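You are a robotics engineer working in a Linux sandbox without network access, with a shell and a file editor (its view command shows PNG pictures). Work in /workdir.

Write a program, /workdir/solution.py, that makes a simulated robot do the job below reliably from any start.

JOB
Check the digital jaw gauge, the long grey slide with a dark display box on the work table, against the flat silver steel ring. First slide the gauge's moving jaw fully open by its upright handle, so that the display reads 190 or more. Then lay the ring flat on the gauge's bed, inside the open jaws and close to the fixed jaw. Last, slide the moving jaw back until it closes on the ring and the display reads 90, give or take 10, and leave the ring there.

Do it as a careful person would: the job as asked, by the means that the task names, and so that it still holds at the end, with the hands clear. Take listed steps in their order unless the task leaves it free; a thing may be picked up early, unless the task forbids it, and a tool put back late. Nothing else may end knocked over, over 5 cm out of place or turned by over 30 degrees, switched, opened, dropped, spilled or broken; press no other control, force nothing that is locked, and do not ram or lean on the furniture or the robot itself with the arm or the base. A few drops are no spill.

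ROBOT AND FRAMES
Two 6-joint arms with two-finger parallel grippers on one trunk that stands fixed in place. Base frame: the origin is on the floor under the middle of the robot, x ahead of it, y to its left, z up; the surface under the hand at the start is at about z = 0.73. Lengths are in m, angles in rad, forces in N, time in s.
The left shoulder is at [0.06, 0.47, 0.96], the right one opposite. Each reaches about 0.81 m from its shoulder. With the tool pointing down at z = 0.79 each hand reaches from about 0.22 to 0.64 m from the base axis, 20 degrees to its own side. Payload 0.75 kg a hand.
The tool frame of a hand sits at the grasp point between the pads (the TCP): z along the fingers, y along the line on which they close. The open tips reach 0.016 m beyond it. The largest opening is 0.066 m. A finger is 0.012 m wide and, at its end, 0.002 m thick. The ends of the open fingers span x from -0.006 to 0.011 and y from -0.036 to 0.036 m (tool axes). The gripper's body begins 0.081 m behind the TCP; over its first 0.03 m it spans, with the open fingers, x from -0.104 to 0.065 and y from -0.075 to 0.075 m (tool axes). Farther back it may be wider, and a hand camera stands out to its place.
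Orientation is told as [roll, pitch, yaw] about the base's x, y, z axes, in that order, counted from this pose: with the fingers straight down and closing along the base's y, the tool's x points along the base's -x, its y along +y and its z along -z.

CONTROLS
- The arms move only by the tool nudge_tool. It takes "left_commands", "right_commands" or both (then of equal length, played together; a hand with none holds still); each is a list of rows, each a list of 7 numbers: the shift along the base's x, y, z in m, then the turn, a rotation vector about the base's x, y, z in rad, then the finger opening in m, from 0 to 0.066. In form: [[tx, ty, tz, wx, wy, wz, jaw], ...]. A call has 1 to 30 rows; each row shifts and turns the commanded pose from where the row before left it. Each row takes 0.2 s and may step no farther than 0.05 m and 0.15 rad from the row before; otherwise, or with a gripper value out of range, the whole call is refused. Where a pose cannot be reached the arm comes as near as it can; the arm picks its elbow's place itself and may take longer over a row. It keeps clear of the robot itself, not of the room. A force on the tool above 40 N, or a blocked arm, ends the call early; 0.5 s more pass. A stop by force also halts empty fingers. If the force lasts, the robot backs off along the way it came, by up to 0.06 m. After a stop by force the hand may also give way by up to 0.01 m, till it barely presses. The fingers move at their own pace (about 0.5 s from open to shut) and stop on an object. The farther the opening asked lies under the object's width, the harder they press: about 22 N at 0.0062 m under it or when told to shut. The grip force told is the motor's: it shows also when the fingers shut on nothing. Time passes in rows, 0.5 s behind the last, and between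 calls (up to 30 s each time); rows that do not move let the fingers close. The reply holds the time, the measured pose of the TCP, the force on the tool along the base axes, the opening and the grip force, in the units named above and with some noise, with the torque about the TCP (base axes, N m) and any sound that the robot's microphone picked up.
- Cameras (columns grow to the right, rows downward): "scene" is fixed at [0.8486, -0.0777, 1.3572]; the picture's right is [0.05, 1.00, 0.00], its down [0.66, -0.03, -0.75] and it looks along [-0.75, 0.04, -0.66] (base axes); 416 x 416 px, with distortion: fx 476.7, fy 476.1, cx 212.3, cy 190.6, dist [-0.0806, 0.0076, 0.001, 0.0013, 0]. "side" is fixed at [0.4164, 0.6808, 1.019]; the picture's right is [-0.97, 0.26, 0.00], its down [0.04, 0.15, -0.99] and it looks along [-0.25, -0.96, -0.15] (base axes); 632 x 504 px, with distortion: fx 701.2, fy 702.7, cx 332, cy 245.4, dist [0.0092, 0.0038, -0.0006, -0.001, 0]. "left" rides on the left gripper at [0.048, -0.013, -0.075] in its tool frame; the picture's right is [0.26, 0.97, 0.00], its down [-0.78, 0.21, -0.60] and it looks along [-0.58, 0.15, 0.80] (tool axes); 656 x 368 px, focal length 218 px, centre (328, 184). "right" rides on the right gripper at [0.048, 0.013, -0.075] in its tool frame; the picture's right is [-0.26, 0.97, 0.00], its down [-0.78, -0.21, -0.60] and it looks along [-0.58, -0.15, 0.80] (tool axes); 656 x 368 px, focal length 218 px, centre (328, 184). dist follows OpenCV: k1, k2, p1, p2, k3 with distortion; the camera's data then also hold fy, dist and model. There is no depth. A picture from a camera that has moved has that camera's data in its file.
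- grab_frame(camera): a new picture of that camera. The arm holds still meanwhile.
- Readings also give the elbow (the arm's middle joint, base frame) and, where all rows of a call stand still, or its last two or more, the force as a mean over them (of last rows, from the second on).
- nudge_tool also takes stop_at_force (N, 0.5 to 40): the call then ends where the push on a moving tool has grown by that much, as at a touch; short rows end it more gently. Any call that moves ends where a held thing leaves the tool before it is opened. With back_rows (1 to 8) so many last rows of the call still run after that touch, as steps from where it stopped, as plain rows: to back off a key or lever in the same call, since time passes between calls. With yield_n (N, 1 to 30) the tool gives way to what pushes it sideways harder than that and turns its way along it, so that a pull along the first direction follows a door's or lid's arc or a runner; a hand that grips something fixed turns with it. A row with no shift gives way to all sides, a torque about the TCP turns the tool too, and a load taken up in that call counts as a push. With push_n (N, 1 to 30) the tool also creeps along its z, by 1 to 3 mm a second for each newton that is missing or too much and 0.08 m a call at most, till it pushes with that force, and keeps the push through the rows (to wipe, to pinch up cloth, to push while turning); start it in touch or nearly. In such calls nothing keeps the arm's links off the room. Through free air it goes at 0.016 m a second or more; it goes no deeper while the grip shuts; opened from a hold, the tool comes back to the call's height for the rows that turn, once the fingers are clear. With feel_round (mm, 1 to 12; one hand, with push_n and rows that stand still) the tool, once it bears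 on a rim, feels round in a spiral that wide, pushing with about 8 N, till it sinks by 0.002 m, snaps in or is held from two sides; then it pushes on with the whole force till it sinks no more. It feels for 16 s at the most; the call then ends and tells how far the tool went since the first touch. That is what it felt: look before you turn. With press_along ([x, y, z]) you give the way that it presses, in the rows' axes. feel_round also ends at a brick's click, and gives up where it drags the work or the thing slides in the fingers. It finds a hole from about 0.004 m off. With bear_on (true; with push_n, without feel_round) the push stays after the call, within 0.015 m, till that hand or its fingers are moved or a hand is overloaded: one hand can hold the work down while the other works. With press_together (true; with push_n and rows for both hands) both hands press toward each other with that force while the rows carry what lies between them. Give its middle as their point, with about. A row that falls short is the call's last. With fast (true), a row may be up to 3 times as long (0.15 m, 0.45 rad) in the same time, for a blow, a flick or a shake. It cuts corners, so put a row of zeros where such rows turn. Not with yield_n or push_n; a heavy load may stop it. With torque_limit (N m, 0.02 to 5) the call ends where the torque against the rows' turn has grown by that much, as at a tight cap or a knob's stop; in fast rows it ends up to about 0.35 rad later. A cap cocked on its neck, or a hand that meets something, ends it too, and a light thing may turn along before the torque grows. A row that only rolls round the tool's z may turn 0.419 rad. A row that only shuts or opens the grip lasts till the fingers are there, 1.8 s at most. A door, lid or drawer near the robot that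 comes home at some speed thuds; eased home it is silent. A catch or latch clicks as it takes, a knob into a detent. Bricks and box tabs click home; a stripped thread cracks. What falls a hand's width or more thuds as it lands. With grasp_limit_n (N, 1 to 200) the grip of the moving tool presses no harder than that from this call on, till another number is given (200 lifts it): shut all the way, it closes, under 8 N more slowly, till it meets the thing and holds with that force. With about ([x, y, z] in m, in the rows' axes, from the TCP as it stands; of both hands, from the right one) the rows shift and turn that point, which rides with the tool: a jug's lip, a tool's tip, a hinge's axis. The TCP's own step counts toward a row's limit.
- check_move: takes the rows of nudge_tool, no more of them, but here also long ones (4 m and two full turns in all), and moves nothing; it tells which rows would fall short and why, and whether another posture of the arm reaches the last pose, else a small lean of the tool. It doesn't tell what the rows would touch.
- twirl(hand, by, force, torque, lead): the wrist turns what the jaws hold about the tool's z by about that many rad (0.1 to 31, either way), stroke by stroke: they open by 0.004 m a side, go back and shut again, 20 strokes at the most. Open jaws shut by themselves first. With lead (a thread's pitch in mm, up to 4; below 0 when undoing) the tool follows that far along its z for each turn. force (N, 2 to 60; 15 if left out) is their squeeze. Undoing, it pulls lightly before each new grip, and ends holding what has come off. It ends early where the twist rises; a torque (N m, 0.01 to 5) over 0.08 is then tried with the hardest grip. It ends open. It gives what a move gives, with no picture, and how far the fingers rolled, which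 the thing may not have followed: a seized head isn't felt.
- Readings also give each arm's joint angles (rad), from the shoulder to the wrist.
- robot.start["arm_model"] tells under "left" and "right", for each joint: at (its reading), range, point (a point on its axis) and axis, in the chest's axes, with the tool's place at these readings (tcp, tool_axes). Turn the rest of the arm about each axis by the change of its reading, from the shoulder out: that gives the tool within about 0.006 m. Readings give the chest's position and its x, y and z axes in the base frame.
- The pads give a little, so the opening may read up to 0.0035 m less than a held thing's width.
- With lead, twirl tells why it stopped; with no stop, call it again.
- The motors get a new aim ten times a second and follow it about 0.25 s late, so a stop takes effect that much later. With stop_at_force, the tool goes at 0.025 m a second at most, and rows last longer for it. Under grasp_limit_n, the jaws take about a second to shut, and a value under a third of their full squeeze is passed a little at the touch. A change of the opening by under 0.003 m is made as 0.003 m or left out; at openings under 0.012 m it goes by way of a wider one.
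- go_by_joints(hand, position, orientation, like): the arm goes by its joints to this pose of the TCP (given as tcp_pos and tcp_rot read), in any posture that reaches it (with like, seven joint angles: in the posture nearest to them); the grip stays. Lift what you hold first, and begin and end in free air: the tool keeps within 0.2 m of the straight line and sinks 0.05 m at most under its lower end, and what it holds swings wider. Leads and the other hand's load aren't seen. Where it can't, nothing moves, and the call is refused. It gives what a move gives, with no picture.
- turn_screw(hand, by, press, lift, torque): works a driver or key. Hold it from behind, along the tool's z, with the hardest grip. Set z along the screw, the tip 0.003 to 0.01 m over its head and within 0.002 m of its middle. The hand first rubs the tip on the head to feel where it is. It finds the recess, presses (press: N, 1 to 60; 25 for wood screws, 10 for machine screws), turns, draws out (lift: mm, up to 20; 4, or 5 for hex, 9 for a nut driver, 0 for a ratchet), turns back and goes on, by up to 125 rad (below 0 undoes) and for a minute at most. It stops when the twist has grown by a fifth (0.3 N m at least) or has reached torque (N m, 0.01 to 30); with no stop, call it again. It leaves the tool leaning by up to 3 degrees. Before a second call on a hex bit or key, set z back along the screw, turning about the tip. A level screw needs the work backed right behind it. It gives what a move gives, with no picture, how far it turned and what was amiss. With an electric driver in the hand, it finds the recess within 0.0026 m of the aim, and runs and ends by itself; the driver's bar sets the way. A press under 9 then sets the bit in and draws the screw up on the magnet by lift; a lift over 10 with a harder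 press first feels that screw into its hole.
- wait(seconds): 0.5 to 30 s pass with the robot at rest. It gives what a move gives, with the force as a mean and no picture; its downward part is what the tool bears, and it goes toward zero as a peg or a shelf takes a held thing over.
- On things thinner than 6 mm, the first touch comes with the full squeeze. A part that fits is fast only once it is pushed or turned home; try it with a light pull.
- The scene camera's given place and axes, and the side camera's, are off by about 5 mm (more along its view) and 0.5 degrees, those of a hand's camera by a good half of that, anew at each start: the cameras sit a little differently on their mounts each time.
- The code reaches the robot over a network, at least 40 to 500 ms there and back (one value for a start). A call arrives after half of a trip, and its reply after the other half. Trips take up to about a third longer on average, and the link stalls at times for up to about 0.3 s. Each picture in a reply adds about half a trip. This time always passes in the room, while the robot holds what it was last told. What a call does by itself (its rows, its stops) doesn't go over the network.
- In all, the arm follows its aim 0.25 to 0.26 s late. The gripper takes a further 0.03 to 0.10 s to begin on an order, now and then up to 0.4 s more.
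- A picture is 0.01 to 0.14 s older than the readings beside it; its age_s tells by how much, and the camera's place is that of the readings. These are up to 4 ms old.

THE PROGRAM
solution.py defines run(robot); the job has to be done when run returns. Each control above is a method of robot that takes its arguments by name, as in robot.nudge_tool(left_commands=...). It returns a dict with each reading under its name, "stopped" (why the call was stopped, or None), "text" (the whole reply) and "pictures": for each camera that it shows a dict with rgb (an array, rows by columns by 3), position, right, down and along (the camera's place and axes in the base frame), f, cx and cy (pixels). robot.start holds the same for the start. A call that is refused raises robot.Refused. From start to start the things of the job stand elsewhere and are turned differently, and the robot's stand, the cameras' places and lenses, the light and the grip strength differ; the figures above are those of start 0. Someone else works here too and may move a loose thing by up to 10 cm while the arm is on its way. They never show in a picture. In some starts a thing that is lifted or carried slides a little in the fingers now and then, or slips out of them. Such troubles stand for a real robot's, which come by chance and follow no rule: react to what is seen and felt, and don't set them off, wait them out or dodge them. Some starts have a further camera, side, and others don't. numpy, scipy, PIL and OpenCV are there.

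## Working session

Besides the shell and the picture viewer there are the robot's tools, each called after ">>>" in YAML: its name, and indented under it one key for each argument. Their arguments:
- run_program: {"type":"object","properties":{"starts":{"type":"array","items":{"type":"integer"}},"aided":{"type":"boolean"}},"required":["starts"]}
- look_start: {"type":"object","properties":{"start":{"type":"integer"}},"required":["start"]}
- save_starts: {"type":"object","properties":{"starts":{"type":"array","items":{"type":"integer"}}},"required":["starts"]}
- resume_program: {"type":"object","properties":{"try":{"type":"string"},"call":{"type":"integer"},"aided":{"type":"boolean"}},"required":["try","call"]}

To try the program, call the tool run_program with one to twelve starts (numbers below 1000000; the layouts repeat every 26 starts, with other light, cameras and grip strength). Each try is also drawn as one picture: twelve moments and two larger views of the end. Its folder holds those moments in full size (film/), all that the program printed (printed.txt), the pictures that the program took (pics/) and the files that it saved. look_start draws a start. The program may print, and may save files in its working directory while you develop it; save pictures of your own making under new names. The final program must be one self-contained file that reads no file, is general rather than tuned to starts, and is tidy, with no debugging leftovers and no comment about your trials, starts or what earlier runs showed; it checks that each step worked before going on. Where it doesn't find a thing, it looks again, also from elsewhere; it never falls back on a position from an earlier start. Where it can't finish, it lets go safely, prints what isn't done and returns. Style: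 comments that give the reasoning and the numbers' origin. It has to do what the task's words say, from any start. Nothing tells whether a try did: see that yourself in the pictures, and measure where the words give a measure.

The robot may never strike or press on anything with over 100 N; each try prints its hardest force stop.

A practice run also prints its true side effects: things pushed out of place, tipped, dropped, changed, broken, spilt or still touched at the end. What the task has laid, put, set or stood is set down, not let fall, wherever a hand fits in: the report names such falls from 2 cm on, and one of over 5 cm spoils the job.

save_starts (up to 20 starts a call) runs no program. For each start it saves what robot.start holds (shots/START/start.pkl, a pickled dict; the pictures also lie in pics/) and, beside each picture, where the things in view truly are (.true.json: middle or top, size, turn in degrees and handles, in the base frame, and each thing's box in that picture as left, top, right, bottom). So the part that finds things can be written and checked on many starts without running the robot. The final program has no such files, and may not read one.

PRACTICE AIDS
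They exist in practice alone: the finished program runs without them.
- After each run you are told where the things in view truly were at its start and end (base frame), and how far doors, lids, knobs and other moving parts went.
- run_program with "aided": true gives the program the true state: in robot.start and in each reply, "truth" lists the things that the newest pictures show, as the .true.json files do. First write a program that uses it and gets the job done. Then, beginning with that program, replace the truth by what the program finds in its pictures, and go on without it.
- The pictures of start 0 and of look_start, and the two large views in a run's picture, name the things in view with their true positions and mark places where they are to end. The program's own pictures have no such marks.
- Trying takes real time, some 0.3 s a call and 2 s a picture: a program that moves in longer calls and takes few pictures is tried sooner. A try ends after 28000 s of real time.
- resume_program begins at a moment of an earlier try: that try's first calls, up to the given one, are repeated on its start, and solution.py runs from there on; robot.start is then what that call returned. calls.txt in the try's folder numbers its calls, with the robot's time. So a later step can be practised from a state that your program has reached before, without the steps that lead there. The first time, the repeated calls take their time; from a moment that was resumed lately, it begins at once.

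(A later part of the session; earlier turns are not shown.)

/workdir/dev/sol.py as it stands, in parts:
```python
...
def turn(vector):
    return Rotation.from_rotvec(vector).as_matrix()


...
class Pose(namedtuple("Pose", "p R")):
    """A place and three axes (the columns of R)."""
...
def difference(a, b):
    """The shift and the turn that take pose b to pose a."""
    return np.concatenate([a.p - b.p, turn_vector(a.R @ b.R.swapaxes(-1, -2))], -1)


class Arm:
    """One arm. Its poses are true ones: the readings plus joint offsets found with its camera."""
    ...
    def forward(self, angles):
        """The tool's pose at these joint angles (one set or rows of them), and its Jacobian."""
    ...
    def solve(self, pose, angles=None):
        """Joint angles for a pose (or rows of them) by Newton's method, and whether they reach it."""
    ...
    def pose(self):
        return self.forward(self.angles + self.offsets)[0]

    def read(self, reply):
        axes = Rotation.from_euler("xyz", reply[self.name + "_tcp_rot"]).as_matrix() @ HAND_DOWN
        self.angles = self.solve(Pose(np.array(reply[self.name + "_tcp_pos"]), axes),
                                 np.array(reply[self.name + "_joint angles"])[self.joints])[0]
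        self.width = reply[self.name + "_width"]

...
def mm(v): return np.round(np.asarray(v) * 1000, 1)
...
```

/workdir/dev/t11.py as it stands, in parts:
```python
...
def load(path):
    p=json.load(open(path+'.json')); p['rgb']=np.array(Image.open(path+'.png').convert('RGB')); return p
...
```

```bash
cd /workdir && export OMP_NUM_THREADS=1 && grep -n "stopped" runs/007_start0/printed.txt | grep "#" | cut -c1-150; cat > dev/t14.py <<'EOF'
import sys; sys.path.insert(0,'/workdir/dev')
from sol import *
L=pickle.load(open(f'runs/{sys.argv[1]}/log.pkl','rb'))
class R: pass
rb=R(); rb.start=L[0][2]
arms={n:Arm(rb,n,[]) for n in('left','right')}
aim={n:a.aim for n,a in arms.items()}
for i,(n,kw,rep) in enumerate(L[1:],1):
    if n=='nudge_tool':
        h='left' if 'left_commands' in kw else 'right'; a=arms[h]; m0=a.angles
        for r in kw[h+'_commands']: aim[h]=Pose(aim[h].p+r[:3],turn(r[3:6])@aim[h].R)
        for b in arms.values(): b.read(rep)
        J=a.forward(a.angles)[1]; tau=J.T@np.r_[rep[h+'_wrist_force'],rep[h+'_ft_torque']]
        qa=a.solve(aim[h],a.angles)[0]
        if int(sys.argv[2])<=i<=int(sys.argv[3]): print(i,h,a.angles.round(2),'dq',mm(a.angles-m0).round(),'lag',mm(qa-a.angles).round(),'tau',tau.round(2),'|F| %.0f'%np.linalg.norm(rep[h+'_wrist_force']),'STOP' if rep['stopped'] else '', 'perNm',np.linalg.norm(np.linalg.inv(J.T)[:3],axis=0).round(1))
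        if rep['stopped']:
            for k,b in arms.items(): aim[k]=b.forward(b.angles)[0]
EOF
python3 dev/t14.py 007_start0 40 76
```

```text
182: 103.2     #72 right [0.2307, -0.0027, 0.7589] F [1.0, 4.9, -2.0] w 0.0205 21.6 stopped in row 4 (right hand): the force on the tool passed its li
280: 173.3     #108 right [0.2714, 0.0351, 0.7485] F [1.2, 5.2, -1.0] w 0.0205 21.4 stopped in row 5 (right hand): the force on the tool passed its li
347: 214.2     #135 right [0.25, 0.0357, 0.7495] F [1.4, 4.2, -2.2] w 0.0205 21.6 stopped in row 2 (right hand): the force on the tool passed its limi
432: 265.4     #170 right [0.2487, 0.0299, 0.751] F [1.2, 2.8, -2.4] w 0.0205 22.6 stopped in row 2 (right hand): the force on the tool passed its lim
493: 306.1     #194 right [0.2451, 0.0241, 0.7453] F [0.2, 2.5, -2.8] w 0.0205 21.6 stopped in row 2 (right hand): the force on the tool passed its li
557: 347.4     #219 right [0.243, 0.0154, 0.761] F [2.2, 4.3, -0.6] w 0.0195 22.0 stopped in row 5 (right hand): the force on the tool passed its limi
628: 393.5     #248 right [0.2458, 0.0025, 0.7662] F [1.2, 4.2, -1.6] w 0.0208 21.5 stopped in row 5 (right hand): the force on the tool passed its li
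40 left [ 0.96  0.79  1.15 -0.24  1.04  1.09] dq [ -1.  -3.   6.   2. -12.   1.] lag [ -2. -38. -10.   6.   7.   2.] tau [ 0.95  0.3  -4.42 -0.19 -3.69 -0.05] |F| 21  perNm [1.9 4.  7.2 0.6 4.  2.3]
42 left [ 0.96  0.79  1.15 -0.23  1.04  1.09] dq [-1. -1.  2.  7. -1. -2.] lag [ -0. -36. -12.  -1.   8.   4.] tau [ 0.14  1.2  -0.64  0.19 -1.38 -0.01] |F| 6  perNm [1.9 4.  7.2 0.6 4.  2.2]
44 left [ 0.92  0.62  1.47 -0.25  0.89  1.09] dq [ -41. -167.  315.  -21. -151.    2.] lag [ -0. -35. -14.   6.   6.   1.] tau [ 0.58 -1.61 -6.94 -0.46 -3.96  0.03] |F| 24  perNm [2.1 3.4 5.6 0.8 3.4 2.5]
46 left [ 0.91  0.6   1.51 -0.25  0.86  1.09] dq [ -8. -25.  48.  -4. -30.   1.] lag [ -4. -44.  -1.   1.   9.  -9.] tau [ 0.82 -1.23 -8.65 -0.42 -5.19  0.15] |F| 30  perNm [2.1 3.4 5.4 0.9 3.4 2.6]
48 left [ 0.91  0.58  1.53 -0.25  0.86  1.09] dq [ -0. -17.  12.  -0.   6.  -7.] lag [ -4. -27. -13.   2.   2.  -2.] tau [ 0.52  3.19  1.73  0.31 -0.13  0.01] |F| 7  perNm [2.1 3.4 5.4 0.8 3.4 2.6]
49 left [ 0.93  0.5   1.5  -0.24  0.95  1.07] dq [ 18. -81. -21.  15.  90. -16.] lag [  3. -36. -13.   3.   3.   2.] tau [-0.05  4.09  3.03  0.14  0.41 -0.13] |F| 9  perNm [2.1 3.4 5.4 0.7 3.4 2.5]
50 left [ 0.96  0.4   1.45 -0.23  1.09  1.06] dq [ 30. -98. -53.  12. 139.  -8.] lag [ -2. -35. -12.   7.   1.  -8.] tau [-0.68  4.56  3.45  0.08  0.51  0.  ] |F| 10  perNm [2.2 3.4 5.6 0.6 3.4 2.5]
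51 left [ 0.95  0.41  1.48 -0.22  1.09  1.05] dq [-10.   6.  28.   5.  -7. -13.] lag [-1.  4.  2.  3. -4.  3.] tau [ 0.97 -2.37 -2.44 -0.05 -0.61 -0.02] |F| 7  perNm [2.2 3.4 5.5 0.6 3.4 2.4]
52 left [-0.   -0.43  2.03  0.02  1.5   0.03] dq [ -953.  -844.   549.   241.   414. -1022.] lag [  1. -16.  -5.  -6.  -0.   5.] tau [ 0.33  1.78  2.15  0.26 -0.36  0.04] |F| 9  perNm [4.4 3.4 4.2 0.2 3.5 4.4]
54 right [ 0.92  0.24  1.62  0.18  1.28 -1.5 ] dq [  904.   638.  -316.   223.  -304. -1384.] lag [  6.  -2.   0.  -4. -13.  -7.] tau [ 0.24  0.99  4.38 -0.38  2.35  0.05] |F| 14  perNm [2.4 3.3 5.1 0.2 3.3 2.4]
55 right [ 1.05  0.73  0.95  0.21  1.61 -2.06] dq [ 135.  495. -668.   30.  332. -557.] lag [  3.  -9.   6.  -1. -20.  -6.] tau [ 0.75  2.2   5.67 -0.37  4.17  0.05] |F| 23  perNm [1.8 4.8 9.  0.3 4.8 2.1]
56 right [ 1.05  0.73  0.94  0.21  1.62 -2.06] dq [-1.  1. -6.  3.  2. -2.] lag [ -2. -53.  26.   2. -36. -12.] tau [ 0.54  2.39  0.9  -0.09 -0.46  0.02] |F| 5  perNm [1.8 4.8 9.  0.3 4.8 2.1]
57 right [ 1.05  0.72  0.95  0.21  1.6  -2.07] dq [ -2. -10.   8.   3. -14.  -6.] lag [ -2. -63.  30.   2. -35. -12.] tau [-0.03  0.47 -2.93  0.07 -3.04 -0.  ] |F| 16  perNm [1.8 4.8 9.  0.2 4.8 2.1]
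59 right [ 1.09  0.78  1.16  0.22  1.34 -2.1 ] dq [  44.   53.  204.    4. -266.  -26.] lag [  6. -15.  32.   2. -39.  -8.] tau [-0.16 -3.14 -2.21  0.11 -0.16 -0.02] |F| 7  perNm [1.9 4.  7.2 0.3 4.  2. ]
61 right [ 1.12  0.82  1.25  0.23  1.18 -2.11] dq [  32.   45.   96.   11. -152.  -15.] lag [  4.  -2.   9.   0. -20.   2.] tau [-0.19 -2.74 -1.73  0.32  0.05  0.07] |F| 6  perNm [1.9 3.8 6.6 0.4 3.8 2. ]
63 right [ 1.14  0.89  1.25  0.24  1.13 -2.11] dq [ 13.  68.   2.   7. -50.  -0.] lag [  5.  -7.  14.   7. -29.   0.] tau [ 0.01 -1.11  0.87 -0.14  1.39 -0.02] |F| 7  perNm [1.9 3.8 6.6 0.5 3.7 2. ]
64 right [ 1.14  0.89  1.24  0.25  1.13 -2.11] dq [-0.  0. -7.  8. -4.  2.] lag [  6. -60.  23.   5. -34.  -2.] tau [-0.06  4.27  2.07 -0.5  -0.12 -0.11] |F| 8  perNm [1.9 3.8 6.6 0.5 3.8 2. ]
66 right [ 1.14  0.89  1.25  0.24  1.11 -2.1 ] dq [  6.   4.   9.  -6. -19.   6.] lag [  7.  -9.  29.   0. -38.  -0.] tau [-1.16 -6.26 -4.36  0.14 -0.52  0.03] |F| 13  perNm [1.9 3.8 6.5 0.5 3.7 2. ]
67 right [ 1.14  0.89  1.26  0.24  1.11 -2.1 ] dq [ 0. -3.  6. -1. -5.  5.] lag [  7.  -6.  23.   1. -33.  -5.] tau [-0.99 -6.82 -5.42  0.47 -1.12  0.08] |F| 15  perNm [1.9 3.7 6.5 0.5 3.7 2. ]
69 right [ 1.13  0.87  1.23  0.23  1.14 -2.09] dq [-12. -21. -29.  -8.  38.   9.] lag [ -0. -74.  10.   8. -28.  -6.] tau [-0.02  7.79  3.52 -0.48 -0.6   0.03] |F| 16  perNm [1.9 3.8 6.7 0.5 3.8 2. ]
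70 right [ 1.13  0.87  1.25  0.24  1.13 -2.1 ] dq [  4.   0.  22.  10. -12. -11.] lag [  4. -21.  12.   6. -27.  -9.] tau [-0.32  0.91  0.64 -0.28  0.47  0.03] |F| 1  perNm [1.9 3.8 6.5 0.5 3.7 2. ]
72 right [ 1.14  0.87  1.25  0.23  1.17 -2.08] dq [  3.  -3.  -1. -12.  42.  20.] lag [   2. -232.  -27.  -16.  106.   23.] tau [ 0.41  0.58 -0.68  0.17 -0.45  0.09] |F| 5 STOP perNm [1.9 3.8 6.5 0.5 3.7 2. ]
73 right [ 1.14  0.87  1.26  0.24  1.17 -2.09] dq [-1. -1.  3.  7. -2. -6.] lag [ 1.  1. -3. -7.  2.  6.] tau [ 0.44 -0.58 -0.69  0.34 -0.07  0.06] |F| 3  perNm [1.9 3.7 6.5 0.5 3.7 2. ]
74 right [ 1.12  0.79  1.23  0.23  1.24 -2.09] dq [-18. -79. -24.  -3.  70.  -1.] lag [ -2. -35.   2.  -8.  -1.   5.] tau [ 0.65  4.02  1.73  0.03 -0.67  0.  ] |F| 9  perNm [1.9 3.8 6.7 0.4 3.8 2. ]
75 right [ 1.05  0.68  0.97  0.22  1.57 -2.07] dq [ -65. -105. -260.  -11.  333.   18.] lag [  3. -50.  29. -11. -11.  10.] tau [-0.01  4.15  1.83 -0.2  -0.78 -0.02] |F| 9  perNm [1.9 4.7 8.7 0.2 4.7 2.1]
76 right [ 1.06  0.69  1.    0.2   1.57 -2.05] dq [  7.  12.  26. -18.  -1.  19.] lag [ 4. -1. 26. -6.  3.  7.] tau [-0.38 -2.23 -1.65  0.19 -0.42 -0.04] |F| 4  perNm [1.9 4.6 8.5 0.2 4.6 2. ]
```

View /workdir/runs/007_start0/film.png

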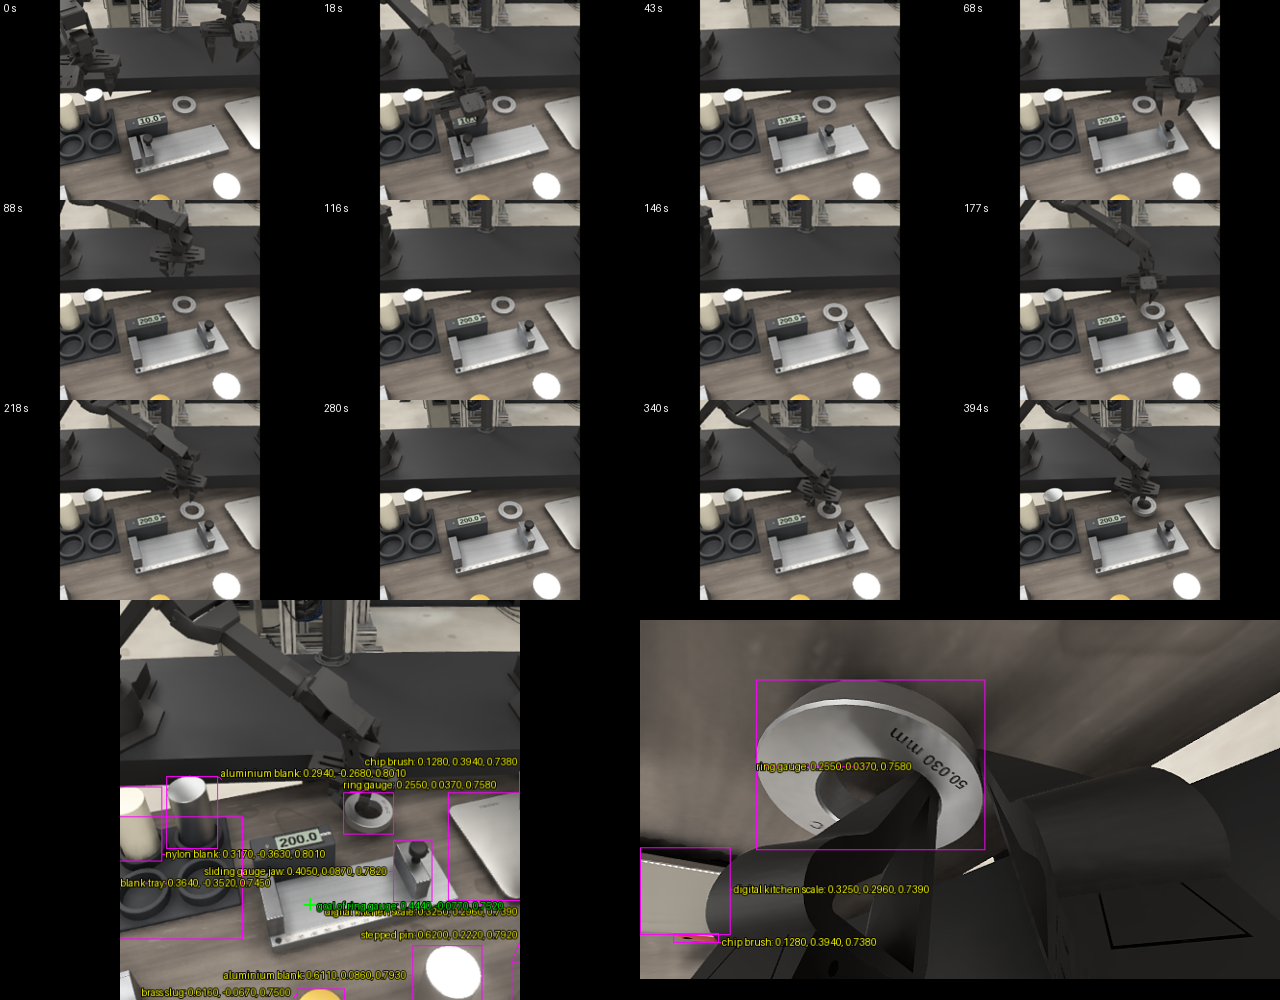

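```bash
cd /workdir && export OMP_NUM_THREADS=1 && python3 - <<'EOF'
import pickle, numpy as np
np.set_printoptions(linewidth=200,suppress=True,precision=4)
L=pickle.load(open('runs/007_start0/log.pkl','rb'))
for i in (69,70,72,135):
    n,kw,rep=L[i]; print(i); print(np.array(kw['right_commands']))
    print(rep['time_s'],L[i-1][2].get('time_s'))
print(L[72][2]['text'])
EOF
python3 dev/t14.py 007_start0 128 136; grep -n -A3 -B12 "#135" runs/007_start0/printed.txt | grep -v -E "follow|register" | cut -c1-220
```

```text
69
[[ 0.0074  0.0093  0.0243  0.0408 -0.0162 -0.0077  0.    ]
 [ 0.0074  0.0093  0.0243  0.0408 -0.0162 -0.0077  0.    ]
 [ 0.0016 -0.0003  0.0041 -0.0002 -0.0005 -0.0004  0.    ]
 [ 0.0016 -0.0003  0.0041 -0.0002 -0.0005 -0.0004  0.    ]
 [ 0.      0.      0.      0.      0.      0.      0.    ]]
100.5 None
70
[[-0.0118 -0.012  -0.0339 -0.0548  0.0332  0.0154  0.    ]
 [ 0.      0.      0.      0.      0.      0.      0.    ]]
101.5 100.5
72
[[ 0.0038  0.0073  0.0429  0.0471 -0.0239 -0.0012  0.    ]
 [ 0.0012  0.0014  0.0173  0.0081 -0.007   0.0003  0.    ]
 [ 0.0001 -0.001   0.0152  0.0008 -0.0037  0.0002  0.    ]
 [ 0.0001 -0.001   0.0152  0.0008 -0.0037  0.0001  0.    ]
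 [ 0.     -0.0011  0.0152  0.0008 -0.0037  0.      0.    ]
 [ 0.     -0.0011  0.0152  0.0008 -0.0036 -0.      0.    ]
 [ 0.      0.      0.      0.      0.      0.      0.    ]]
103.2 None
135
[[-0.0034  0.0027  0.0051  0.0195 -0.0078  0.007   0.    ]
 [ 0.      0.      0.      0.      0.      0.      0.    ]]
214.2 213.1
time_s: 103.2
left_tcp_pos: [0.2978, 0.4675, 1.0548]
left_tcp_rot: [-0.023, -0.058, 0.037]
left_wrist_force: [-2.8, 0.0, -3.6]
left_ft_torque: [0.02, -0.24, -0.01]
left_width: 0.066
left_finger_force: 0.0
left_joint angles: [-0.007, -0.44, 0.0, 2.019, 0.021, 1.504, 0.028]
left_elbow: [-0.014, 0.47, 1.2569]
right_tcp_pos: [0.2307, -0.0027, 0.7589]
right_tcp_rot: [0.046, -0.25, 3.107]
right_wrist_force: [1.0, 4.9, -2.0]
right_ft_torque: [-0.54, 0.18, 0.04]
right_width: 0.0205
right_finger_force: 21.6
right_joint angles: [1.136, 0.866, 0.0, 1.253, 0.23, 1.171, -2.082]
right_elbow: [0.1721, -0.228, 1.1089]
right joints allow a turn about the tool's z of: [5.061, -0.873]
chest position: [0.0001, 0.0, 0.9599]
chest axes: [[1.0, 0.0, 0.0], [0.0, 1.0, 0.0], [0.0, 0.0, 1.0]]
stops so far: 1, the hardest at 40 N
stopped in row 4 (right hand): the force on the tool passed its limit at 40 N (the readings are from after the stop); the commanded pose is now the measured one
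128 right [ 1.16  0.94  1.12  0.16  1.09 -1.68] dq [ 0. -4. 22. -0. -5. -0.] lag [  4. -63.  75.  -2. -90.  -9.] tau [-0.37  0.2  -5.47  0.16 -4.51 -0.02] |F| 26  perNm [1.8 4.1 7.4 0.4 4.1 2. ]
130 right [ 1.16  0.95  1.13  0.16  1.08 -1.68] dq [  4.   3.  11.  -4. -15.   1.] lag [  2. -15.  70.  -2. -92. -12.] tau [-0.2  -1.84 -0.28  0.15  0.74  0.06] |F| 5  perNm [1.8 4.1 7.3 0.4 4.1 2. ]
131 right [ 1.16  0.95  1.13  0.16  1.08 -1.68] dq [-0.  1. -1.  1. -2. -1.] lag [  3. -16.  71.  -4. -91. -12.] tau [ 0.19 -1.01  2.57 -0.05  2.27  0.04] |F| 15  perNm [1.8 4.1 7.3 0.4 4.1 2. ]
133 right [ 1.17  0.94  1.13  0.16  1.09 -1.67] dq [ 3. -6.  6. -3. 16.  8.] lag [   1. -100.   61.   -4.  -77.   -7.] tau [-1.01  5.69 -4.47 -0.11 -6.28  0.02] |F| 37  perNm [1.9 4.1 7.3 0.3 4.1 1.9]
134 right [ 1.16  0.94  1.12  0.16  1.11 -1.67] dq [ -6.  -1. -12.   0.  13.   1.] lag [  -4. -117.   63.    3.  -86.  -15.] tau [ 0.21  9.62  1.23 -0.23 -3.09 -0.01] |F| 28  perNm [1.8 4.1 7.4 0.3 4.1 1.9]
135 right [ 1.16  0.94  1.12  0.16  1.09 -1.68] dq [  0.  -2.   3.   1. -11.  -4.] lag [   4. -132.   77.    5.  -96.  -16.] tau [ 0.09  0.43 -0.75  0.17 -0.71  0.02] |F| 5 STOP perNm [1.8 4.1 7.4 0.3 4.1 2. ]
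136 right [ 1.16  0.94  1.12  0.16  1.1  -1.68] dq [-0.  1. -1. -0.  2.  0.] lag [ 0. -1.  1.  0. -2. -0.] tau [-0.77 -1.66 -3.03 -0.02 -1.66 -0.02] |F| 10  perNm [1.8 4.1 7.4 0.3 4.1 1.9]
335- 207.5   ring q 0.77 [225.2 141.5  -1.4] tilt [  5.7 -18.3] moved [-0.3 -0.7  0.6] in tool [  2.1 -34.7   5. ] [-177.7    2.7 -984.1]  TRUE ring [226.9 139.9  -4. ] tilt 0 gap 200.0
336- 207.5 stage 0.006 miss [-0.4  0.6 -0.5] 6.0
337- 209.1     #130 right [0.2487, 0.0364, 0.7442] F [-0.3, -1.8, 4.8] w 0.0449 0.0
339- 210.3     #131 right [0.2489, 0.0369, 0.7439] F [-5.4, -12.9, 6.5] w 0.0205 21.7
340- 210.3     #132 grab_frame {'camera': 'right'}
342- 210.3   ring q 0.65 [224.9 142.2  -1. ] tilt [ 17.7 -20.4] moved [-0.1 -0.5  0.2] in tool [  2.1 -35.2  -0.5] [-162.3   -3.8 -986.7]  TRUE ring [227.1 140.9  -4. ] tilt 0 gap 200.0
343- 212.1     #133 right [0.246, 0.0337, 0.7456] F [11.9, 27.1, -22.9] w 0.0205 21.6
345- 213.1     #134 right [0.2495, 0.0343, 0.7493] F [4.6, 13.4, -23.7] w 0.0205 22.6
347: 214.2     #135 right [0.25, 0.0357, 0.7495] F [1.4, 4.2, -2.2] w 0.0205 21.6 stopped in row 2 (right hand): the force on the tool passed its limit at 40 N (the readings are from after the stop); the commanded pose i
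348-Setback: stopped in row 2 (right hand): the force on the tool passed its limit at 40 N (the readings are from after the stop); the commanded pose is now the measured one
349- 215.4     #136 right [0.2499, 0.0354, 0.7492] F [5.0, 8.9, -0.2] w 0.0455 0.0
350- 217.6     #137 right [0.2617, 0.0336, 0.8057] F [2.0, 4.5, -8.3] w 0.0455 0.1
```

```bash
cd /workdir && export OMP_NUM_THREADS=1 && cat > dev/t14.py <<'EOF'
import sys; sys.path.insert(0,'/workdir/dev')
from sol import *
L=pickle.load(open(f'runs/{sys.argv[1]}/log.pkl','rb'))
class R: pass
rb=R(); rb.start=L[0][2]
arms={n:Arm(rb,n,[]) for n in('left','right')}
aim={n:a.aim for n,a in arms.items()}
for i,(n,kw,rep) in enumerate(L[1:],1):
    if n=='nudge_tool':
        h='left' if 'left_commands' in kw else 'right'; a=arms[h]; m0=a.angles
        for r in kw[h+'_commands']: aim[h]=Pose(aim[h].p+r[:3],turn(r[3:6])@aim[h].R)
        for b in arms.values(): b.read(rep)
        qa=a.solve(aim[h],a.angles)[0]
        if int(sys.argv[2])<=i<=int(sys.argv[3]): print(i,h[0],a.pose.p.round(3),'dq',mm(a.angles-m0).round().astype(int),'lag',mm(qa-a.angles).round().astype(int),'cart',mm(difference(aim[h],a.pose)).round().astype(int),'F',np.round(rep[h+'_wrist_force']).astype(int),'T',rep[h+'_ft_torque'],'w%.0f'%(1000*a.width),'STOP' if rep['stopped'] else '')
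        if rep['stopped']:
            for k,b in arms.items(): aim[k]=b.forward(b.angles)[0]
EOF
python3 dev/t14.py 007_start0 52 140
```

```text
52 l [0.297 0.467 1.051] dq [ -953  -844   549   241   414 -1022] lag [  1 -16  -5  -6   0   5] cart [  0   1   5   5 -21   4] F [ 1 -2 -8] T [0.03, -0.28, 0.05] w66 
54 r [ 0.288 -0.118  0.956] dq [  904   638  -316   223  -304 -1384] lag [  6  -2   0  -4 -13  -7] cart [  0   3   1  10 -13  12] F [ -8 -11  -3] T [0.2, -0.32, -0.11] w45 
55 r [ 0.279 -0.005  0.917] dq [ 135  495 -668   30  332 -557] lag [  3  -9   6  -1 -20  -6] cart [  0   3   2  20 -12   5] F [-11 -20  -3] T [0.13, -0.21, -0.08] w45 
56 r [ 0.28  -0.004  0.918] dq [-1  1 -6  3  2 -2] lag [ -2 -53  26   2 -36 -12] cart [  2   2  19  58 -30   2] F [ 0  2 -5] T [-0.11, -0.09, 0.01] w45 
57 r [ 0.281 -0.003  0.921] dq [ -2 -10   8   3 -14  -6] lag [ -2 -63  30   2 -35 -12] cart [  2   1  23  61 -32   1] F [ 7 14 -2] T [-0.21, -0.04, 0.06] w45 
59 r [0.259 0.002 0.833] dq [  44   53  204    4 -266  -26] lag [  6 -15  32   2 -39  -8] cart [ -3   1  -2  20 -11   6] F [2 3 6] T [-0.36, 0.08, 0.11] w45 
61 r [0.24  0.002 0.783] dq [  32   45   96   11 -152  -15] lag [  4  -2   9   0 -20   2] cart [-1  2 -2 10 -7 -1] F [1 2 5] T [-0.31, 0.28, 0.0] w45 
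63 r [0.232 0.001 0.747] dq [ 13  68   2   7 -50   0] lag [  5  -7  14   7 -29   0] cart [-2  3  0 20 -7 -5] F [-1 -4  5] T [-0.35, 0.1, 0.11] w45 
64 r [0.232 0.004 0.749] dq [ 0  0 -7  8 -4  2] lag [  6 -60  23   5 -34  -2] cart [  2  11  25  64 -30  -2] F [ 0  0 -8] T [-0.04, -0.05, 0.12] w45 
66 r [0.231 0.004 0.744] dq [  6   4   9  -6 -19   6] lag [  7  -9  29   0 -38   0] cart [ -3   0  -3  14 -11   0] F [ 5  6 11] T [-0.58, 0.25, 0.11] w45 
67 r [0.23  0.004 0.744] dq [ 0 -3  6 -1 -5  5] lag [  7  -6  23   1 -33  -5] cart [-3  1 -3 14 -9  5] F [ 5  9 10] T [-0.53, 0.37, 0.04] w20 
69 r [0.239 0.007 0.762] dq [-12 -21 -29  -8  38   9] lag [  0 -74  10   8 -28  -6] cart [  6  14  36  86 -36  -4] F [  0   0 -16] T [0.18, -0.06, -0.07] w20 
70 r [0.234 0.004 0.756] dq [  4   0  22  10 -12 -11] lag [  4 -21  12   6 -27  -9] cart [  0   6   7  35 -13   4] F [ 1  0 -1] T [-0.56, 0.18, 0.11] w20 
72 r [ 0.231 -0.003  0.759] dq [  3  -3  -1 -12  42  20] lag [   2 -232  -27  -16  106   23] cart [  8  17 126 134 -69   7] F [ 1  5 -2] T [-0.54, 0.18, 0.04] w20 STOP
73 r [ 0.23  -0.003  0.759] dq [-1 -1  3  7 -2 -6] lag [ 1  1 -3 -7  2  6] cart [ 1  0  0 -4 -5 -1] F [0 3 1] T [-0.28, 0.21, 0.0] w45 
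74 r [0.241 0.002 0.806] dq [-18 -79 -24  -3  70  -1] lag [ -2 -35   2  -8  -1   5] cart [  4   3  17  26 -21  -4] F [-1  1 -9] T [0.42, -0.14, -0.11] w45 
75 r [0.278 0.001 0.936] dq [ -65 -105 -260  -11  333   18] lag [  3 -50  29 -11 -11  10] cart [ -1  -3  17  20 -25  -9] F [ 0  1 -9] T [0.39, -0.08, -0.08] w45 
76 r [ 0.275 -0.004  0.922] dq [  7  12  26 -18  -1  19] lag [ 4 -1 26 -6  3  7] cart [ -4  -6  -6 -29   8  -1] F [1 1 4] T [0.21, 0.04, -0.01] w45 
77 r [ 0.297 -0.352  1.038] dq [ -555 -1036  1002  -262  -139  1673] lag [-44 -33  45  28 -30 -30] cart [ -4  -9  -5  30  -2 -15] F [12  7  2] T [0.29, -0.25, 0.08] w66 
78 r [ 0.303 -0.472  1.062] dq [-446  -15  -66  -20  176  295] lag [-42  -4  26  25 -28 -26] cart [  0  -5  -7  26  -4 -14] F [-9  0 -7] T [-0.09, -0.42, 0.02] w66 
80 r [ 0.277 -0.119  0.964] dq [  915   548  -280   175  -349 -1347] lag [-1 12  7 10 -2 -9] cart [-2  0 -7 -8 16  5] F [ -8 -13  -4] T [0.19, -0.33, -0.04] w45 
81 r [ 0.267 -0.005  0.929] dq [ 119  446 -584   56  251 -602] lag [ 4  3 11 -3 -4  0] cart [ -2  -1  -5 -10   2   5] F [-1 -3  4] T [-0.33, 0.07, 0.04] w45 
83 r [ 0.249 -0.003  0.835] dq [  43   79  178  -18 -253   -4] lag [ 4 12 11 -6 -6  9] cart [ -2  -3  -9 -20   1  -3] F [-4 -8  2] T [0.31, -0.1, -0.02] w45 
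85 r [ 0.241 -0.001  0.783] dq [  16   83   36    6 -116    0] lag [  4   6  22   2 -16   6] cart [ -5  -4  -9 -12   6  -4] F [2 4 6] T [-0.42, 0.08, 0.05] w45 
87 r [ 0.251 -0.002  0.823] dq [-19 -64 -27  -5  84   1] lag [ -2 -39   7  -8  -2  11] cart [  4   2  18  26 -21 -11] F [ 0  1 -8] T [0.38, -0.12, -0.07] w45 
88 r [ 0.275 -0.006  0.929] dq [ -44  -98 -194  -12  281   10] lag [  1 -42  14  -9  -1  14] cart [  0  -3  17  20 -22 -12] F [ 0  1 -9] T [0.42, -0.09, -0.05] w45 
89 r [ 0.3   -0.351  1.037] dq [-578 -958  922 -193  -62 1660] lag [-43 -35  40  23 -21 -26] cart [ -4 -10  -3  26  -2 -18] F [11  8  3] T [0.28, -0.28, 0.04] w66 
90 r [ 0.304 -0.471  1.061] dq [-447  -32  -52  -13  162  296] lag [-48  -1  22  25 -31 -32] cart [  1  -7  -7  26  -7 -14] F [-10   1  -7] T [-0.09, -0.28, 0.02] w66 
92 r [0.251 0.044 0.929] dq [ 1222  1120 -1095  -114   -53  1219] lag [  -2  -61  124    2 -108   23] cart [  0  -3  -4  47 -10  -4] F [ -4 -14   0] T [0.03, 0.11, 0.02] w45 
94 r [0.269 0.038 0.84 ] dq [ -29   32  244  -27 -313   38] lag [ -6 -34  89  -1 -93  24] cart [ 0 -4 -7 41 -6 -9] F [2 6 4] T [-0.38, 0.19, -0.1] w45 
95 r [0.268 0.039 0.839] dq [  2  -4  14  -1 -20  10] lag [  4 -84  96  -3 -93  23] cart [ -3   1  18  81 -20   2] F [ 8 25 -4] T [-0.31, 0.14, -0.14] w45 
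96 r [0.263 0.039 0.839] dq [  7 -17  31  -2 -24   1] lag [  3 -76  84  -4 -88  21] cart [ -2   2  17  79 -20   2] F [ 8 24 -4] T [-0.32, 0.16, -0.12] w45 
98 r [0.274 0.046 0.789] dq [-12 105 -22 -16 -99  23] lag [ -8 -29  74  -2 -89  16] cart [ 2 -2 -4 46 -6 -4] F [-2 -5  5] T [-0.38, 0.08, -0.09] w45 
99 r [0.271 0.044 0.786] dq [ -1   0   8  12   0 -13] lag [ -8 -79  94  -3 -90  15] cart [  3   0  18  74 -17  -3] F [ 8 21 -7] T [0.35, -0.19, 0.1] w45 
100 r [0.272 0.04  0.786] dq [  0  -9  19 -13  -1  11] lag [ -9 -74  84  -3 -90  16] cart [  4   1  18  78 -18  -4] F [ 8 24 -6] T [-0.29, 0.14, -0.07] w45 
102 r [0.279 0.042 0.754] dq [-13  70 -24  -1 -50  -3] lag [ -8 -18  59  -4 -88  10] cart [ 3  0 -6 46 -8  3] F [ -6 -18   5] T [-0.42, 0.08, -0.09] w45 
103 r [0.28  0.042 0.752] dq [ 0  6 -5 -4  2  0] lag [ -7 -18  59  -1 -77   8] cart [ 2 -2 -6 36 -3  1] F [ -5 -15   5] T [0.22, 0.07, 0.01] w45 
105 r [0.277 0.04  0.747] dq [  8   0  21 -16 -21  10] lag [  0 -12  76  -6 -99  23] cart [ -3  -4 -13  37  -2   2] F [ 3 10 13] T [-0.75, 0.29, -0.2] w46 
106 r [0.277 0.039 0.747] dq [ 0 -1  3 -4  2  6] lag [  -1  -10   74   -3 -101   17] cart [ -3  -2 -14  40   0   7] F [ -3 -11  14] T [-0.1, 0.18, -0.03] w20 
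108 r [0.271 0.035 0.749] dq [  7 -10  13   6  17  -5] lag [  -2 -107   63   -1  -74    9] cart [  4  13  42 114 -28   6] F [ 1  5 -1] T [-0.31, 0.02, -0.02] w20 STOP
109 r [0.271 0.035 0.748] dq [ 0 -1  2  1 -3  0] lag [ 0  1 -2 -1  3  0] cart [ 0  0  0 -2  0  0] F [-2 -7  0] T [0.12, -0.03, 0.04] w46 
110 r [0.263 0.032 0.787] dq [  10 -115   86   12   -6    2] lag [  5 -36   5  -3   0   3] cart [ -1   5  18  30 -12   4] F [  1   2 -10] T [0.36, -0.12, 0.08] w46 
111 r [0.241 0.036 0.936] dq [  43 -238  -83   21  258   -8] lag [  1 -47  32  -1 -12   2] cart [-2 -4 15 26 -7  2] F [ 0  1 -8] T [0.35, -0.16, 0.05] w46 
112 r [0.245 0.032 0.925] dq [-8 23 -5 -4 14 -3] lag [-4  6 17 -2 -6 -2] cart [  2  -4  -8 -17   3   0] F [ -6 -20  -3] T [0.34, -0.18, 0.06] w46 
113 r [ 0.305 -0.474  1.054] dq [-1273  -988   835   177   232 -1296] lag [ -2  13  18 -27 -24  -4] cart [  2  -6  -8 -27   7   4] F [-9  0 -8] T [0.06, -0.4, -0.06] w66 
115 r [ 0.283 -0.006  0.928] dq [ 1060  1011  -903   144   -62 -1435] lag [  8 -31  83 -10 -88  -8] cart [ -2  -1  -9  27 -26  10] F [ -9 -18  -3] T [0.2, -0.24, -0.07] w45 
116 r [0.284 0.024 0.92 ] dq [  22  158 -258    4  123 -106] lag [   8  -66  149   -6 -123  -12] cart [ -5  -4  -9  34 -24  10] F [-12 -25  -4] T [0.28, -0.26, -0.06] w45 
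117 r [0.276 0.023 0.926] dq [  6 -44  61  16 -38 -10] lag [   8 -102  140   -8 -116  -11] cart [ -4  -3  12  67 -42   7] F [13 28  1] T [-0.4, 0.08, 0.0] w45 
119 r [0.262 0.025 0.821] dq [  13   85  201   37 -271  -40] lag [   3  -25   91   -1 -102  -16] cart [ -2  -4 -12  31 -21   6] F [2 2 6] T [-0.35, 0.1, 0.06] w45 
120 r [0.269 0.029 0.838] dq [-10 -38  13   7 -28 -12] lag [ -3 -66  79  -2 -93 -10] cart [  4   2  14  70 -41  -6] F [ 9 22 -3] T [-0.38, 0.08, 0.03] w45 
121 r [0.27  0.035 0.837] dq [  3  19 -31   2   5  10] lag [  5 -23  66  -4 -85  -8] cart [  0   1  -6  35 -26   1] F [ -9 -20   1] T [0.31, -0.21, -0.03] w45 
122 r [0.269 0.031 0.831] dq [  1   4  12 -11  -4  -3] lag [  5 -25  85  -8 -93 -12] cart [ -2  -3 -11  26 -25   8] F [2 3 5] T [-0.16, 0.2, 0.01] w45 
124 r [0.255 0.035 0.782] dq [  29   69   39   -1 -104    3] lag [  2 -24  81  -5 -89  -8] cart [ -1  -5  -9  26 -22   1] F [2 3 5] T [-0.32, 0.26, 0.06] w45 
126 r [0.251 0.034 0.751] dq [  3  52  15  16 -61 -18] lag [  4 -18  72  -1 -94  -6] cart [ -2  -2 -10  33 -23  -2] F [-1 -5  4] T [-0.41, 0.11, 0.07] w45 
127 r [0.253 0.042 0.753] dq [  3  10 -28   1  -5   8] lag [  4 -21  71  -2 -95  -4] cart [ -1  -1  -8  37 -26  -5] F [ -8 -20   5] T [0.14, -0.21, 0.05] w45 
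128 r [0.25  0.037 0.749] dq [ 0 -4 22  0 -5  0] lag [  4 -63  75  -2 -90  -9] cart [  2   5  14  68 -40   1] F [ 9 22 -9] T [-0.32, 0.16, 0.07] w45 
130 r [0.249 0.036 0.744] dq [  4   3  11  -4 -15   1] lag [  2 -15  70  -2 -92 -12] cart [ -1  -3 -10  31 -24   3] F [ 0 -2  5] T [-0.28, 0.28, -0.01] w45 
131 r [0.249 0.037 0.744] dq [ 0  1 -1  1 -2 -1] lag [  3 -16  71  -4 -91 -12] cart [ -1  -3 -10  29 -24   4] F [ -5 -13   6] T [0.46, -0.25, -0.11] w20 
133 r [0.246 0.034 0.746] dq [ 3 -6  6 -3 16  8] lag [   1 -100   61   -4  -77   -7] cart [  7  12  38 103 -54  -1] F [ 12  27 -23] T [0.26, -0.02, -0.05] w20 
134 r [0.25  0.034 0.749] dq [ -6  -1 -12   0  13   1] lag [  -4 -117   63    3  -86  -15] cart [ 10  16  47 128 -60  -2] F [  5  13 -24] T [0.12, -0.1, -0.01] w20 
135 r [0.25  0.036 0.75 ] dq [  0  -2   3   1 -11  -4] lag [   4 -132   77    5  -96  -16] cart [  6  17  52 138 -64   3] F [ 1  4 -2] T [-0.11, 0.17, 0.0] w20 STOP
136 r [0.25  0.035 0.749] dq [ 0  1 -1  0  2  0] lag [ 0 -1  1  0 -2  0] cart [ 0  0  0  2 -1  0] F [5 9 0] T [-0.31, 0.22, 0.07] w46 
137 r [0.262 0.034 0.806] dq [ -20 -141   72   -5   -4  -10] lag [  2 -32   1  -7  -6   7] cart [  2   5  17  30 -21  -3] F [ 2  4 -8] T [0.32, -0.17, -0.09] w46 
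138 r [0.279 0.016 0.94 ] dq [ -39 -238  -33  -20  197    7] lag [ -7 -43  18  -3  -9   1] cart [  3  -4  17  29 -18  -9] F [ 0  1 -7] T [0.37, -0.11, -0.03] w46 
139 r [0.281 0.013 0.928] dq [-6 27 -5 -2 12 11] lag [-5 11  2  0  0 -2] cart [  2  -2  -6 -12   6  -4] F [ -7 -13  -1] T [0.24, -0.24, -0.03] w46 
140 r [ 0.306 -0.431  1.066] dq [-867 -984  790 -218  243 1559] lag [-45 -28  33  28 -34 -31] cart [ -2  -6  -3  31 -21 -11] F [ 2  1 -8] T [0.01, -0.37, 0.08] w66 
```

```bash
cd /workdir && export OMP_NUM_THREADS=1 && for r in 003_start0 004_start12 005_start26 005_start6; do echo $r; python3 dev/t14.py $r 0 400 | grep -B1 -A1 -E "w(19|20|21) " | head -14; done; python3 dev/t14.py 007_start0 160 250 | grep -E "w(19|20|21) "
```

```text
003_start0
004_start12
25 r [ 0.316 -0.048  0.747] dq [ -2  11 -13  10  10  -8] lag [ -1   8 -18  -1   3  -5] cart [ 3  4  0  5 -4  6] F [-10 -16   9] T [0.12, -0.21, -0.02] w45 
28 r [ 0.319 -0.05   0.747] dq [-4  1 -2 -5  5 -5] lag [  4   7 -16   4  -2   0] cart [ 1  6  0 11 -3  2] F [ -9 -15   9] T [-0.16, -0.07, -0.03] w20 
31 r [ 0.317 -0.052  0.747] dq [ 1  1 -2  0 15  0] lag [  2 -19 -13   4   6   0] cart [  2   7  12  23 -11   0] F [-4 -8 -4] T [0.2, -0.3, 0.03] w20 
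34 r [ 0.314 -0.055  0.748] dq [ 3 -1  1 -1 18  6] lag [  0 -41 -15   5  12  -6] cart [  5  10  24  40 -19   3] F [  4   6 -11] T [0.35, -0.34, 0.05] w20 
37 r [ 0.311 -0.059  0.75 ] dq [ 0 -3 -1  2 31 -2] lag [  0 -61 -16   3   6  -4] cart [  8  14  34  62 -34   2] F [  4   4 -17] T [0.08, -0.22, -0.02] w20 
40 r [ 0.311 -0.059  0.762] dq [  0 -22  -4   0  26  -2] lag [  0 -61 -16   3   6  -2] cart [  8  14  34  63 -35   0] F [  0   0 -16] T [0.1, -0.19, 0.0] w20 
43 r [ 0.311 -0.059  0.774] dq [  0 -23  -2   0  25   0] lag [  0 -59 -20   3   8  -2] cart [  8  14  34  63 -35   0] F [  0   2 -17] T [0.1, -0.17, -0.04] w20 
46 r [ 0.312 -0.058  0.785] dq [  0 -18  -8   0  26   0] lag [  0 -61 -20   3   9  -2] cart [  7  13  35  63 -35   0] F [  2   2 -15] T [0.1, -0.26, 0.0] w20 
52 r [ 0.317 -0.002  0.807] dq [  46   98 -278    0  135   47] lag [  2  -9 -26   4   8   0] cart [  2   8  12  25 -10   0] F [-12 -22  -4] T [0.09, -0.21, 0.04] w20 
55 r [ 0.312 -0.054  0.789] dq [ -43  -97  261    1 -123  -43] lag [ -3 -62  -3   3  -3  -5] cart [  7   9  31  59 -33   0] F [ 12  20 -14] T [-0.53, 0.15, -0.05] w20 
58 r [ 0.314 -0.052  0.787] dq [ -1  -3  10   0 -27  -1] lag [ -2 -39  -6   3  -4  -4] cart [  5   7  20  42 -22   0] F [ 7 12 -9] T [-0.52, 0.14, -0.01] w20 
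61 r [ 0.315 -0.05   0.785] dq [  0  -1  10   0 -29  -1] lag [ -2 -17  -9   4  -2  -3] cart [  4   5  11  26 -12  -1] F [ 3  7 -3] T [-0.54, 0.18, -0.02] w20 
64 r [ 0.316 -0.049  0.778] dq [  0  12   7   0 -28   1] lag [ -3  -6 -12   4   0  -4] cart [ 4  4  6 17 -7 -1] F [2 3 1] T [-0.54, 0.16, -0.01] w20 
67 r [ 0.316 -0.05   0.763] dq [ -2  30   0   0 -23  -3] lag [ -1 -13 -10   4  -2  -2] cart [  4   6   9  23 -11  -2] F [-5 -6 -1] T [-0.56, 0.14, 0.01] w20 
005_start26
11 l [0.454 0.348 1.149] dq [ 0  0  0 -3  1  4] lag [  6 -16   6 -19  10  24] cart [ -4   2   5 -10 -17   6] F [ 7 -5 -1] T [0.08, -0.07, 0.05] w32 
14 l [0.454 0.349 1.15 ] dq [-1 -1  0 -4 -1  2] lag [  7 -15   6 -15  10  22] cart [ -4   1   4 -11 -14   6] F [ 6 -2  2] T [-0.11, 0.03, -0.17] w20 
17 l [0.453 0.349 1.15 ] dq [ 0 -1  1  1 -1  3] lag [  7 -14   6 -16  11  19] cart [ -3   1   4  -7 -14   5] F [ 6 -5  1] T [0.05, 0.02, 0.15] w0 
--
31 r [ 0.453 -0.348  1.149] dq [1 0 0 8 2 0] lag [  1 -16  10 -36   1  35] cart [ -3  -2   5   6 -23  -3] F [ 5  2 -3] T [-0.02, -0.09, 0.14] w32 
34 r [ 0.453 -0.348  1.15 ] dq [  0  -1   1 -14  -1  13] lag [  1 -15   9 -22   2  22] cart [ -3  -2   4   5 -16  -2] F [7 5 2] T [0.08, 0.09, -0.09] w20 
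37 r [ 0.453 -0.348  1.15 ] dq [ 0 -1  1  1  0 -3] lag [  1 -14   8 -23   2  25] cart [ -2  -2   4   7 -16  -4] F [8 1 0] T [0.23, 0.06, 0.31] w0 
005_start6
166 r [0.247 0.031 0.744] dq [ 0 -1  3  0  1  0] lag [ 2 31 -6 -3 -6 -4] cart [ -2  -4 -15 -19   5   6] F [ -5 -14  10] T [0.22, -0.12, -0.16] w20 
168 r [0.245 0.026 0.745] dq [ 1 -9 12 -2 18  4] lag [ -1 -68   1   1  -9  -3] cart [  6  14  36  70 -31   1] F [ 10  19 -22] T [0.2, -0.03, -0.1] w20 
169 r [0.248 0.028 0.748] dq [ -8  -1 -10   8   3 -10] lag [ -1 -83  -8   4  -9  -2] cart [  8  18  47  93 -38  -2] F [  8  18 -25] T [-0.35, 0.04, 0.04] w20 
170 r [0.249 0.03  0.751] dq [  3  -1 -10  -8   6  14] lag [  4 -98   3   4 -15  -3] cart [  5  19  53 102 -42   3] F [ 1  3 -2] T [-0.35, 0.16, 0.04] w20 STOP
191 r [0.246 0.027 0.743] dq [-2  2  1  2  2 -3] lag [  3  16   8  -2 -10  -7] cart [ -3  -4 -11 -13   3   8] F [ -5 -10   7] T [0.35, -0.34, -0.1] w20 
193 r [0.244 0.023 0.745] dq [ 0 -2 -3  0 33  2] lag [  0 -72   1  -1  -8  -3] cart [  7  14  38  71 -36   2] F [  7  14 -23] T [0.15, -0.04, -0.12] w20 
194 r [0.245 0.024 0.745] dq [  0  -3   4  -3 -12   6] lag [  1 -89   0   0  -9  -4] cart [  8  17  48  89 -44   3] F [ 0  2 -3] T [0.1, -0.08, -0.13] w20 STOP
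214 r [0.244 0.026 0.744] dq [-2  1  0 10 -5 -4] lag [ 3 17 -4 -8 -3  6] cart [ -1  -2  -8 -14  -1   1] F [1 0 7] T [-0.39, 0.01, 0.03] w20 
216 r [0.245 0.031 0.756] dq [  3 -16 -14  -7  18  16] lag [  2 -56  -2  -1  -3   2] cart [  4  11  30  54 -26  -1] F [  4   7 -17] T [0.17, 0.02, -0.13] w20 
217 r [0.247 0.024 0.756] dq [-9 -9 18  0  6 -6] lag [ -5 -54   9   6  -5  -3] cart [  5   7  27  48 -18  -6] F [ 11  23 -17] T [-0.13, -0.08, -0.01] w20 
219 r [0.243 0.015 0.761] dq [  4  -5  -9 -21  65  32] lag [  11 -199  -25  -25   82   39] cart [  6  19 111 117 -72   1] F [ 2  4 -1] T [-0.57, 0.14, 0.1] w20 STOP
241 r [0.249 0.011 0.744] dq [ 1 -2  3 -2  1  1] lag [  8  22  -1 -15  -1  14] cart [ -4  -4 -11 -25  -4   2] F [ 3  2 13] T [-0.46, 0.04, -0.01] w21 
243 r [0.247 0.008 0.754] dq [  3 -19   2  -9  34   4] lag [  5 -57  -2 -12  -2  14] cart [  4  11  30  49 -34  -3] F [  2   4 -17] T [0.14, -0.05, -0.07] w21 
244 r [0.253 0.019 0.763] dq [ -3  -2 -33   7  -3   5] lag [ -1 -58   1  -3 -11   8] cart [  6  11  31  60 -31  -9] F [  0   2 -16] T [-0.41, 0.01, 0.12] w21 
245 r [0.251 0.015 0.759] dq [ -3  -6  28   9 -17 -17] lag [  2 -54   1 -10   0  14] cart [  5   8  28  43 -29  -7] F [  8  20 -16] T [-0.43, 0.03, 0.06] w21 
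246 r [0.249 0.011 0.759] dq [  4  -3   7 -13  11  16] lag [  7   6  -4 -14   9  13] cart [ -2  -1  -2 -16  -5   2] F [ 0  1 -1] T [0.18, -0.06, -0.05] w21 
248 r [0.246 0.002 0.766] dq [  1  -1 -24 -11  87  16] lag [  10 -191  -36  -26   97   43] cart [  6  17 109 105 -70 -11] F [ 1  4 -2] T [-0.56, 0.2, 0.01] w21 STOP
```

```bash
cd /workdir && sed -n '60,75p' runs/007_start0/calls.txt | cut -c1-150; cat > solution.py <<'EOF'
import numpy as np
np.set_printoptions(linewidth=200,suppress=True,precision=4)
def run(robot):
    print(sorted(robot.start.keys()))
    def mv(rows,label=''):
        r=robot.nudge_tool(right_commands=[list(map(float,x))+[0.0] for x in rows])
        print(label,'%.1f'%r['time_s'],r['right_tcp_pos'],r['right_tcp_rot'],'F',r['right_wrist_force'],'q',r['right_joint angles'],r['right_width'],r['stopped'] and r['stopped'][:70])
        return r
    for i in range(16):
        r=mv([[0,0,0.007,0,0,0]]+2*[[0]*6],'up%d'%i)
        if r['stopped']: break
    for i in range(6):
        mv(2*[[-0.003,-0.01,0,0,0,0]]+2*[[0]*6],'in%d'%i)
        for k in range(3):
            r=mv([[0,0,0.01,0,0,0]]+2*[[0]*6],'   up')
EOF
```

```text
60 90.3 s grab_frame
61 92.2 s nudge_tool
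62 92.3 s grab_frame
63 94.7 s nudge_tool
64 95.7 s nudge_tool
65 95.7 s grab_frame
66 97.3 s nudge_tool
67 98.5 s nudge_tool
68 98.6 s grab_frame
69 100.5 s nudge_tool
70 101.5 s nudge_tool
71 101.6 s grab_frame
72 103.2 s nudge_tool
73 104.4 s nudge_tool
74 106.6 s nudge_tool
75 108.4 s nudge_tool
```

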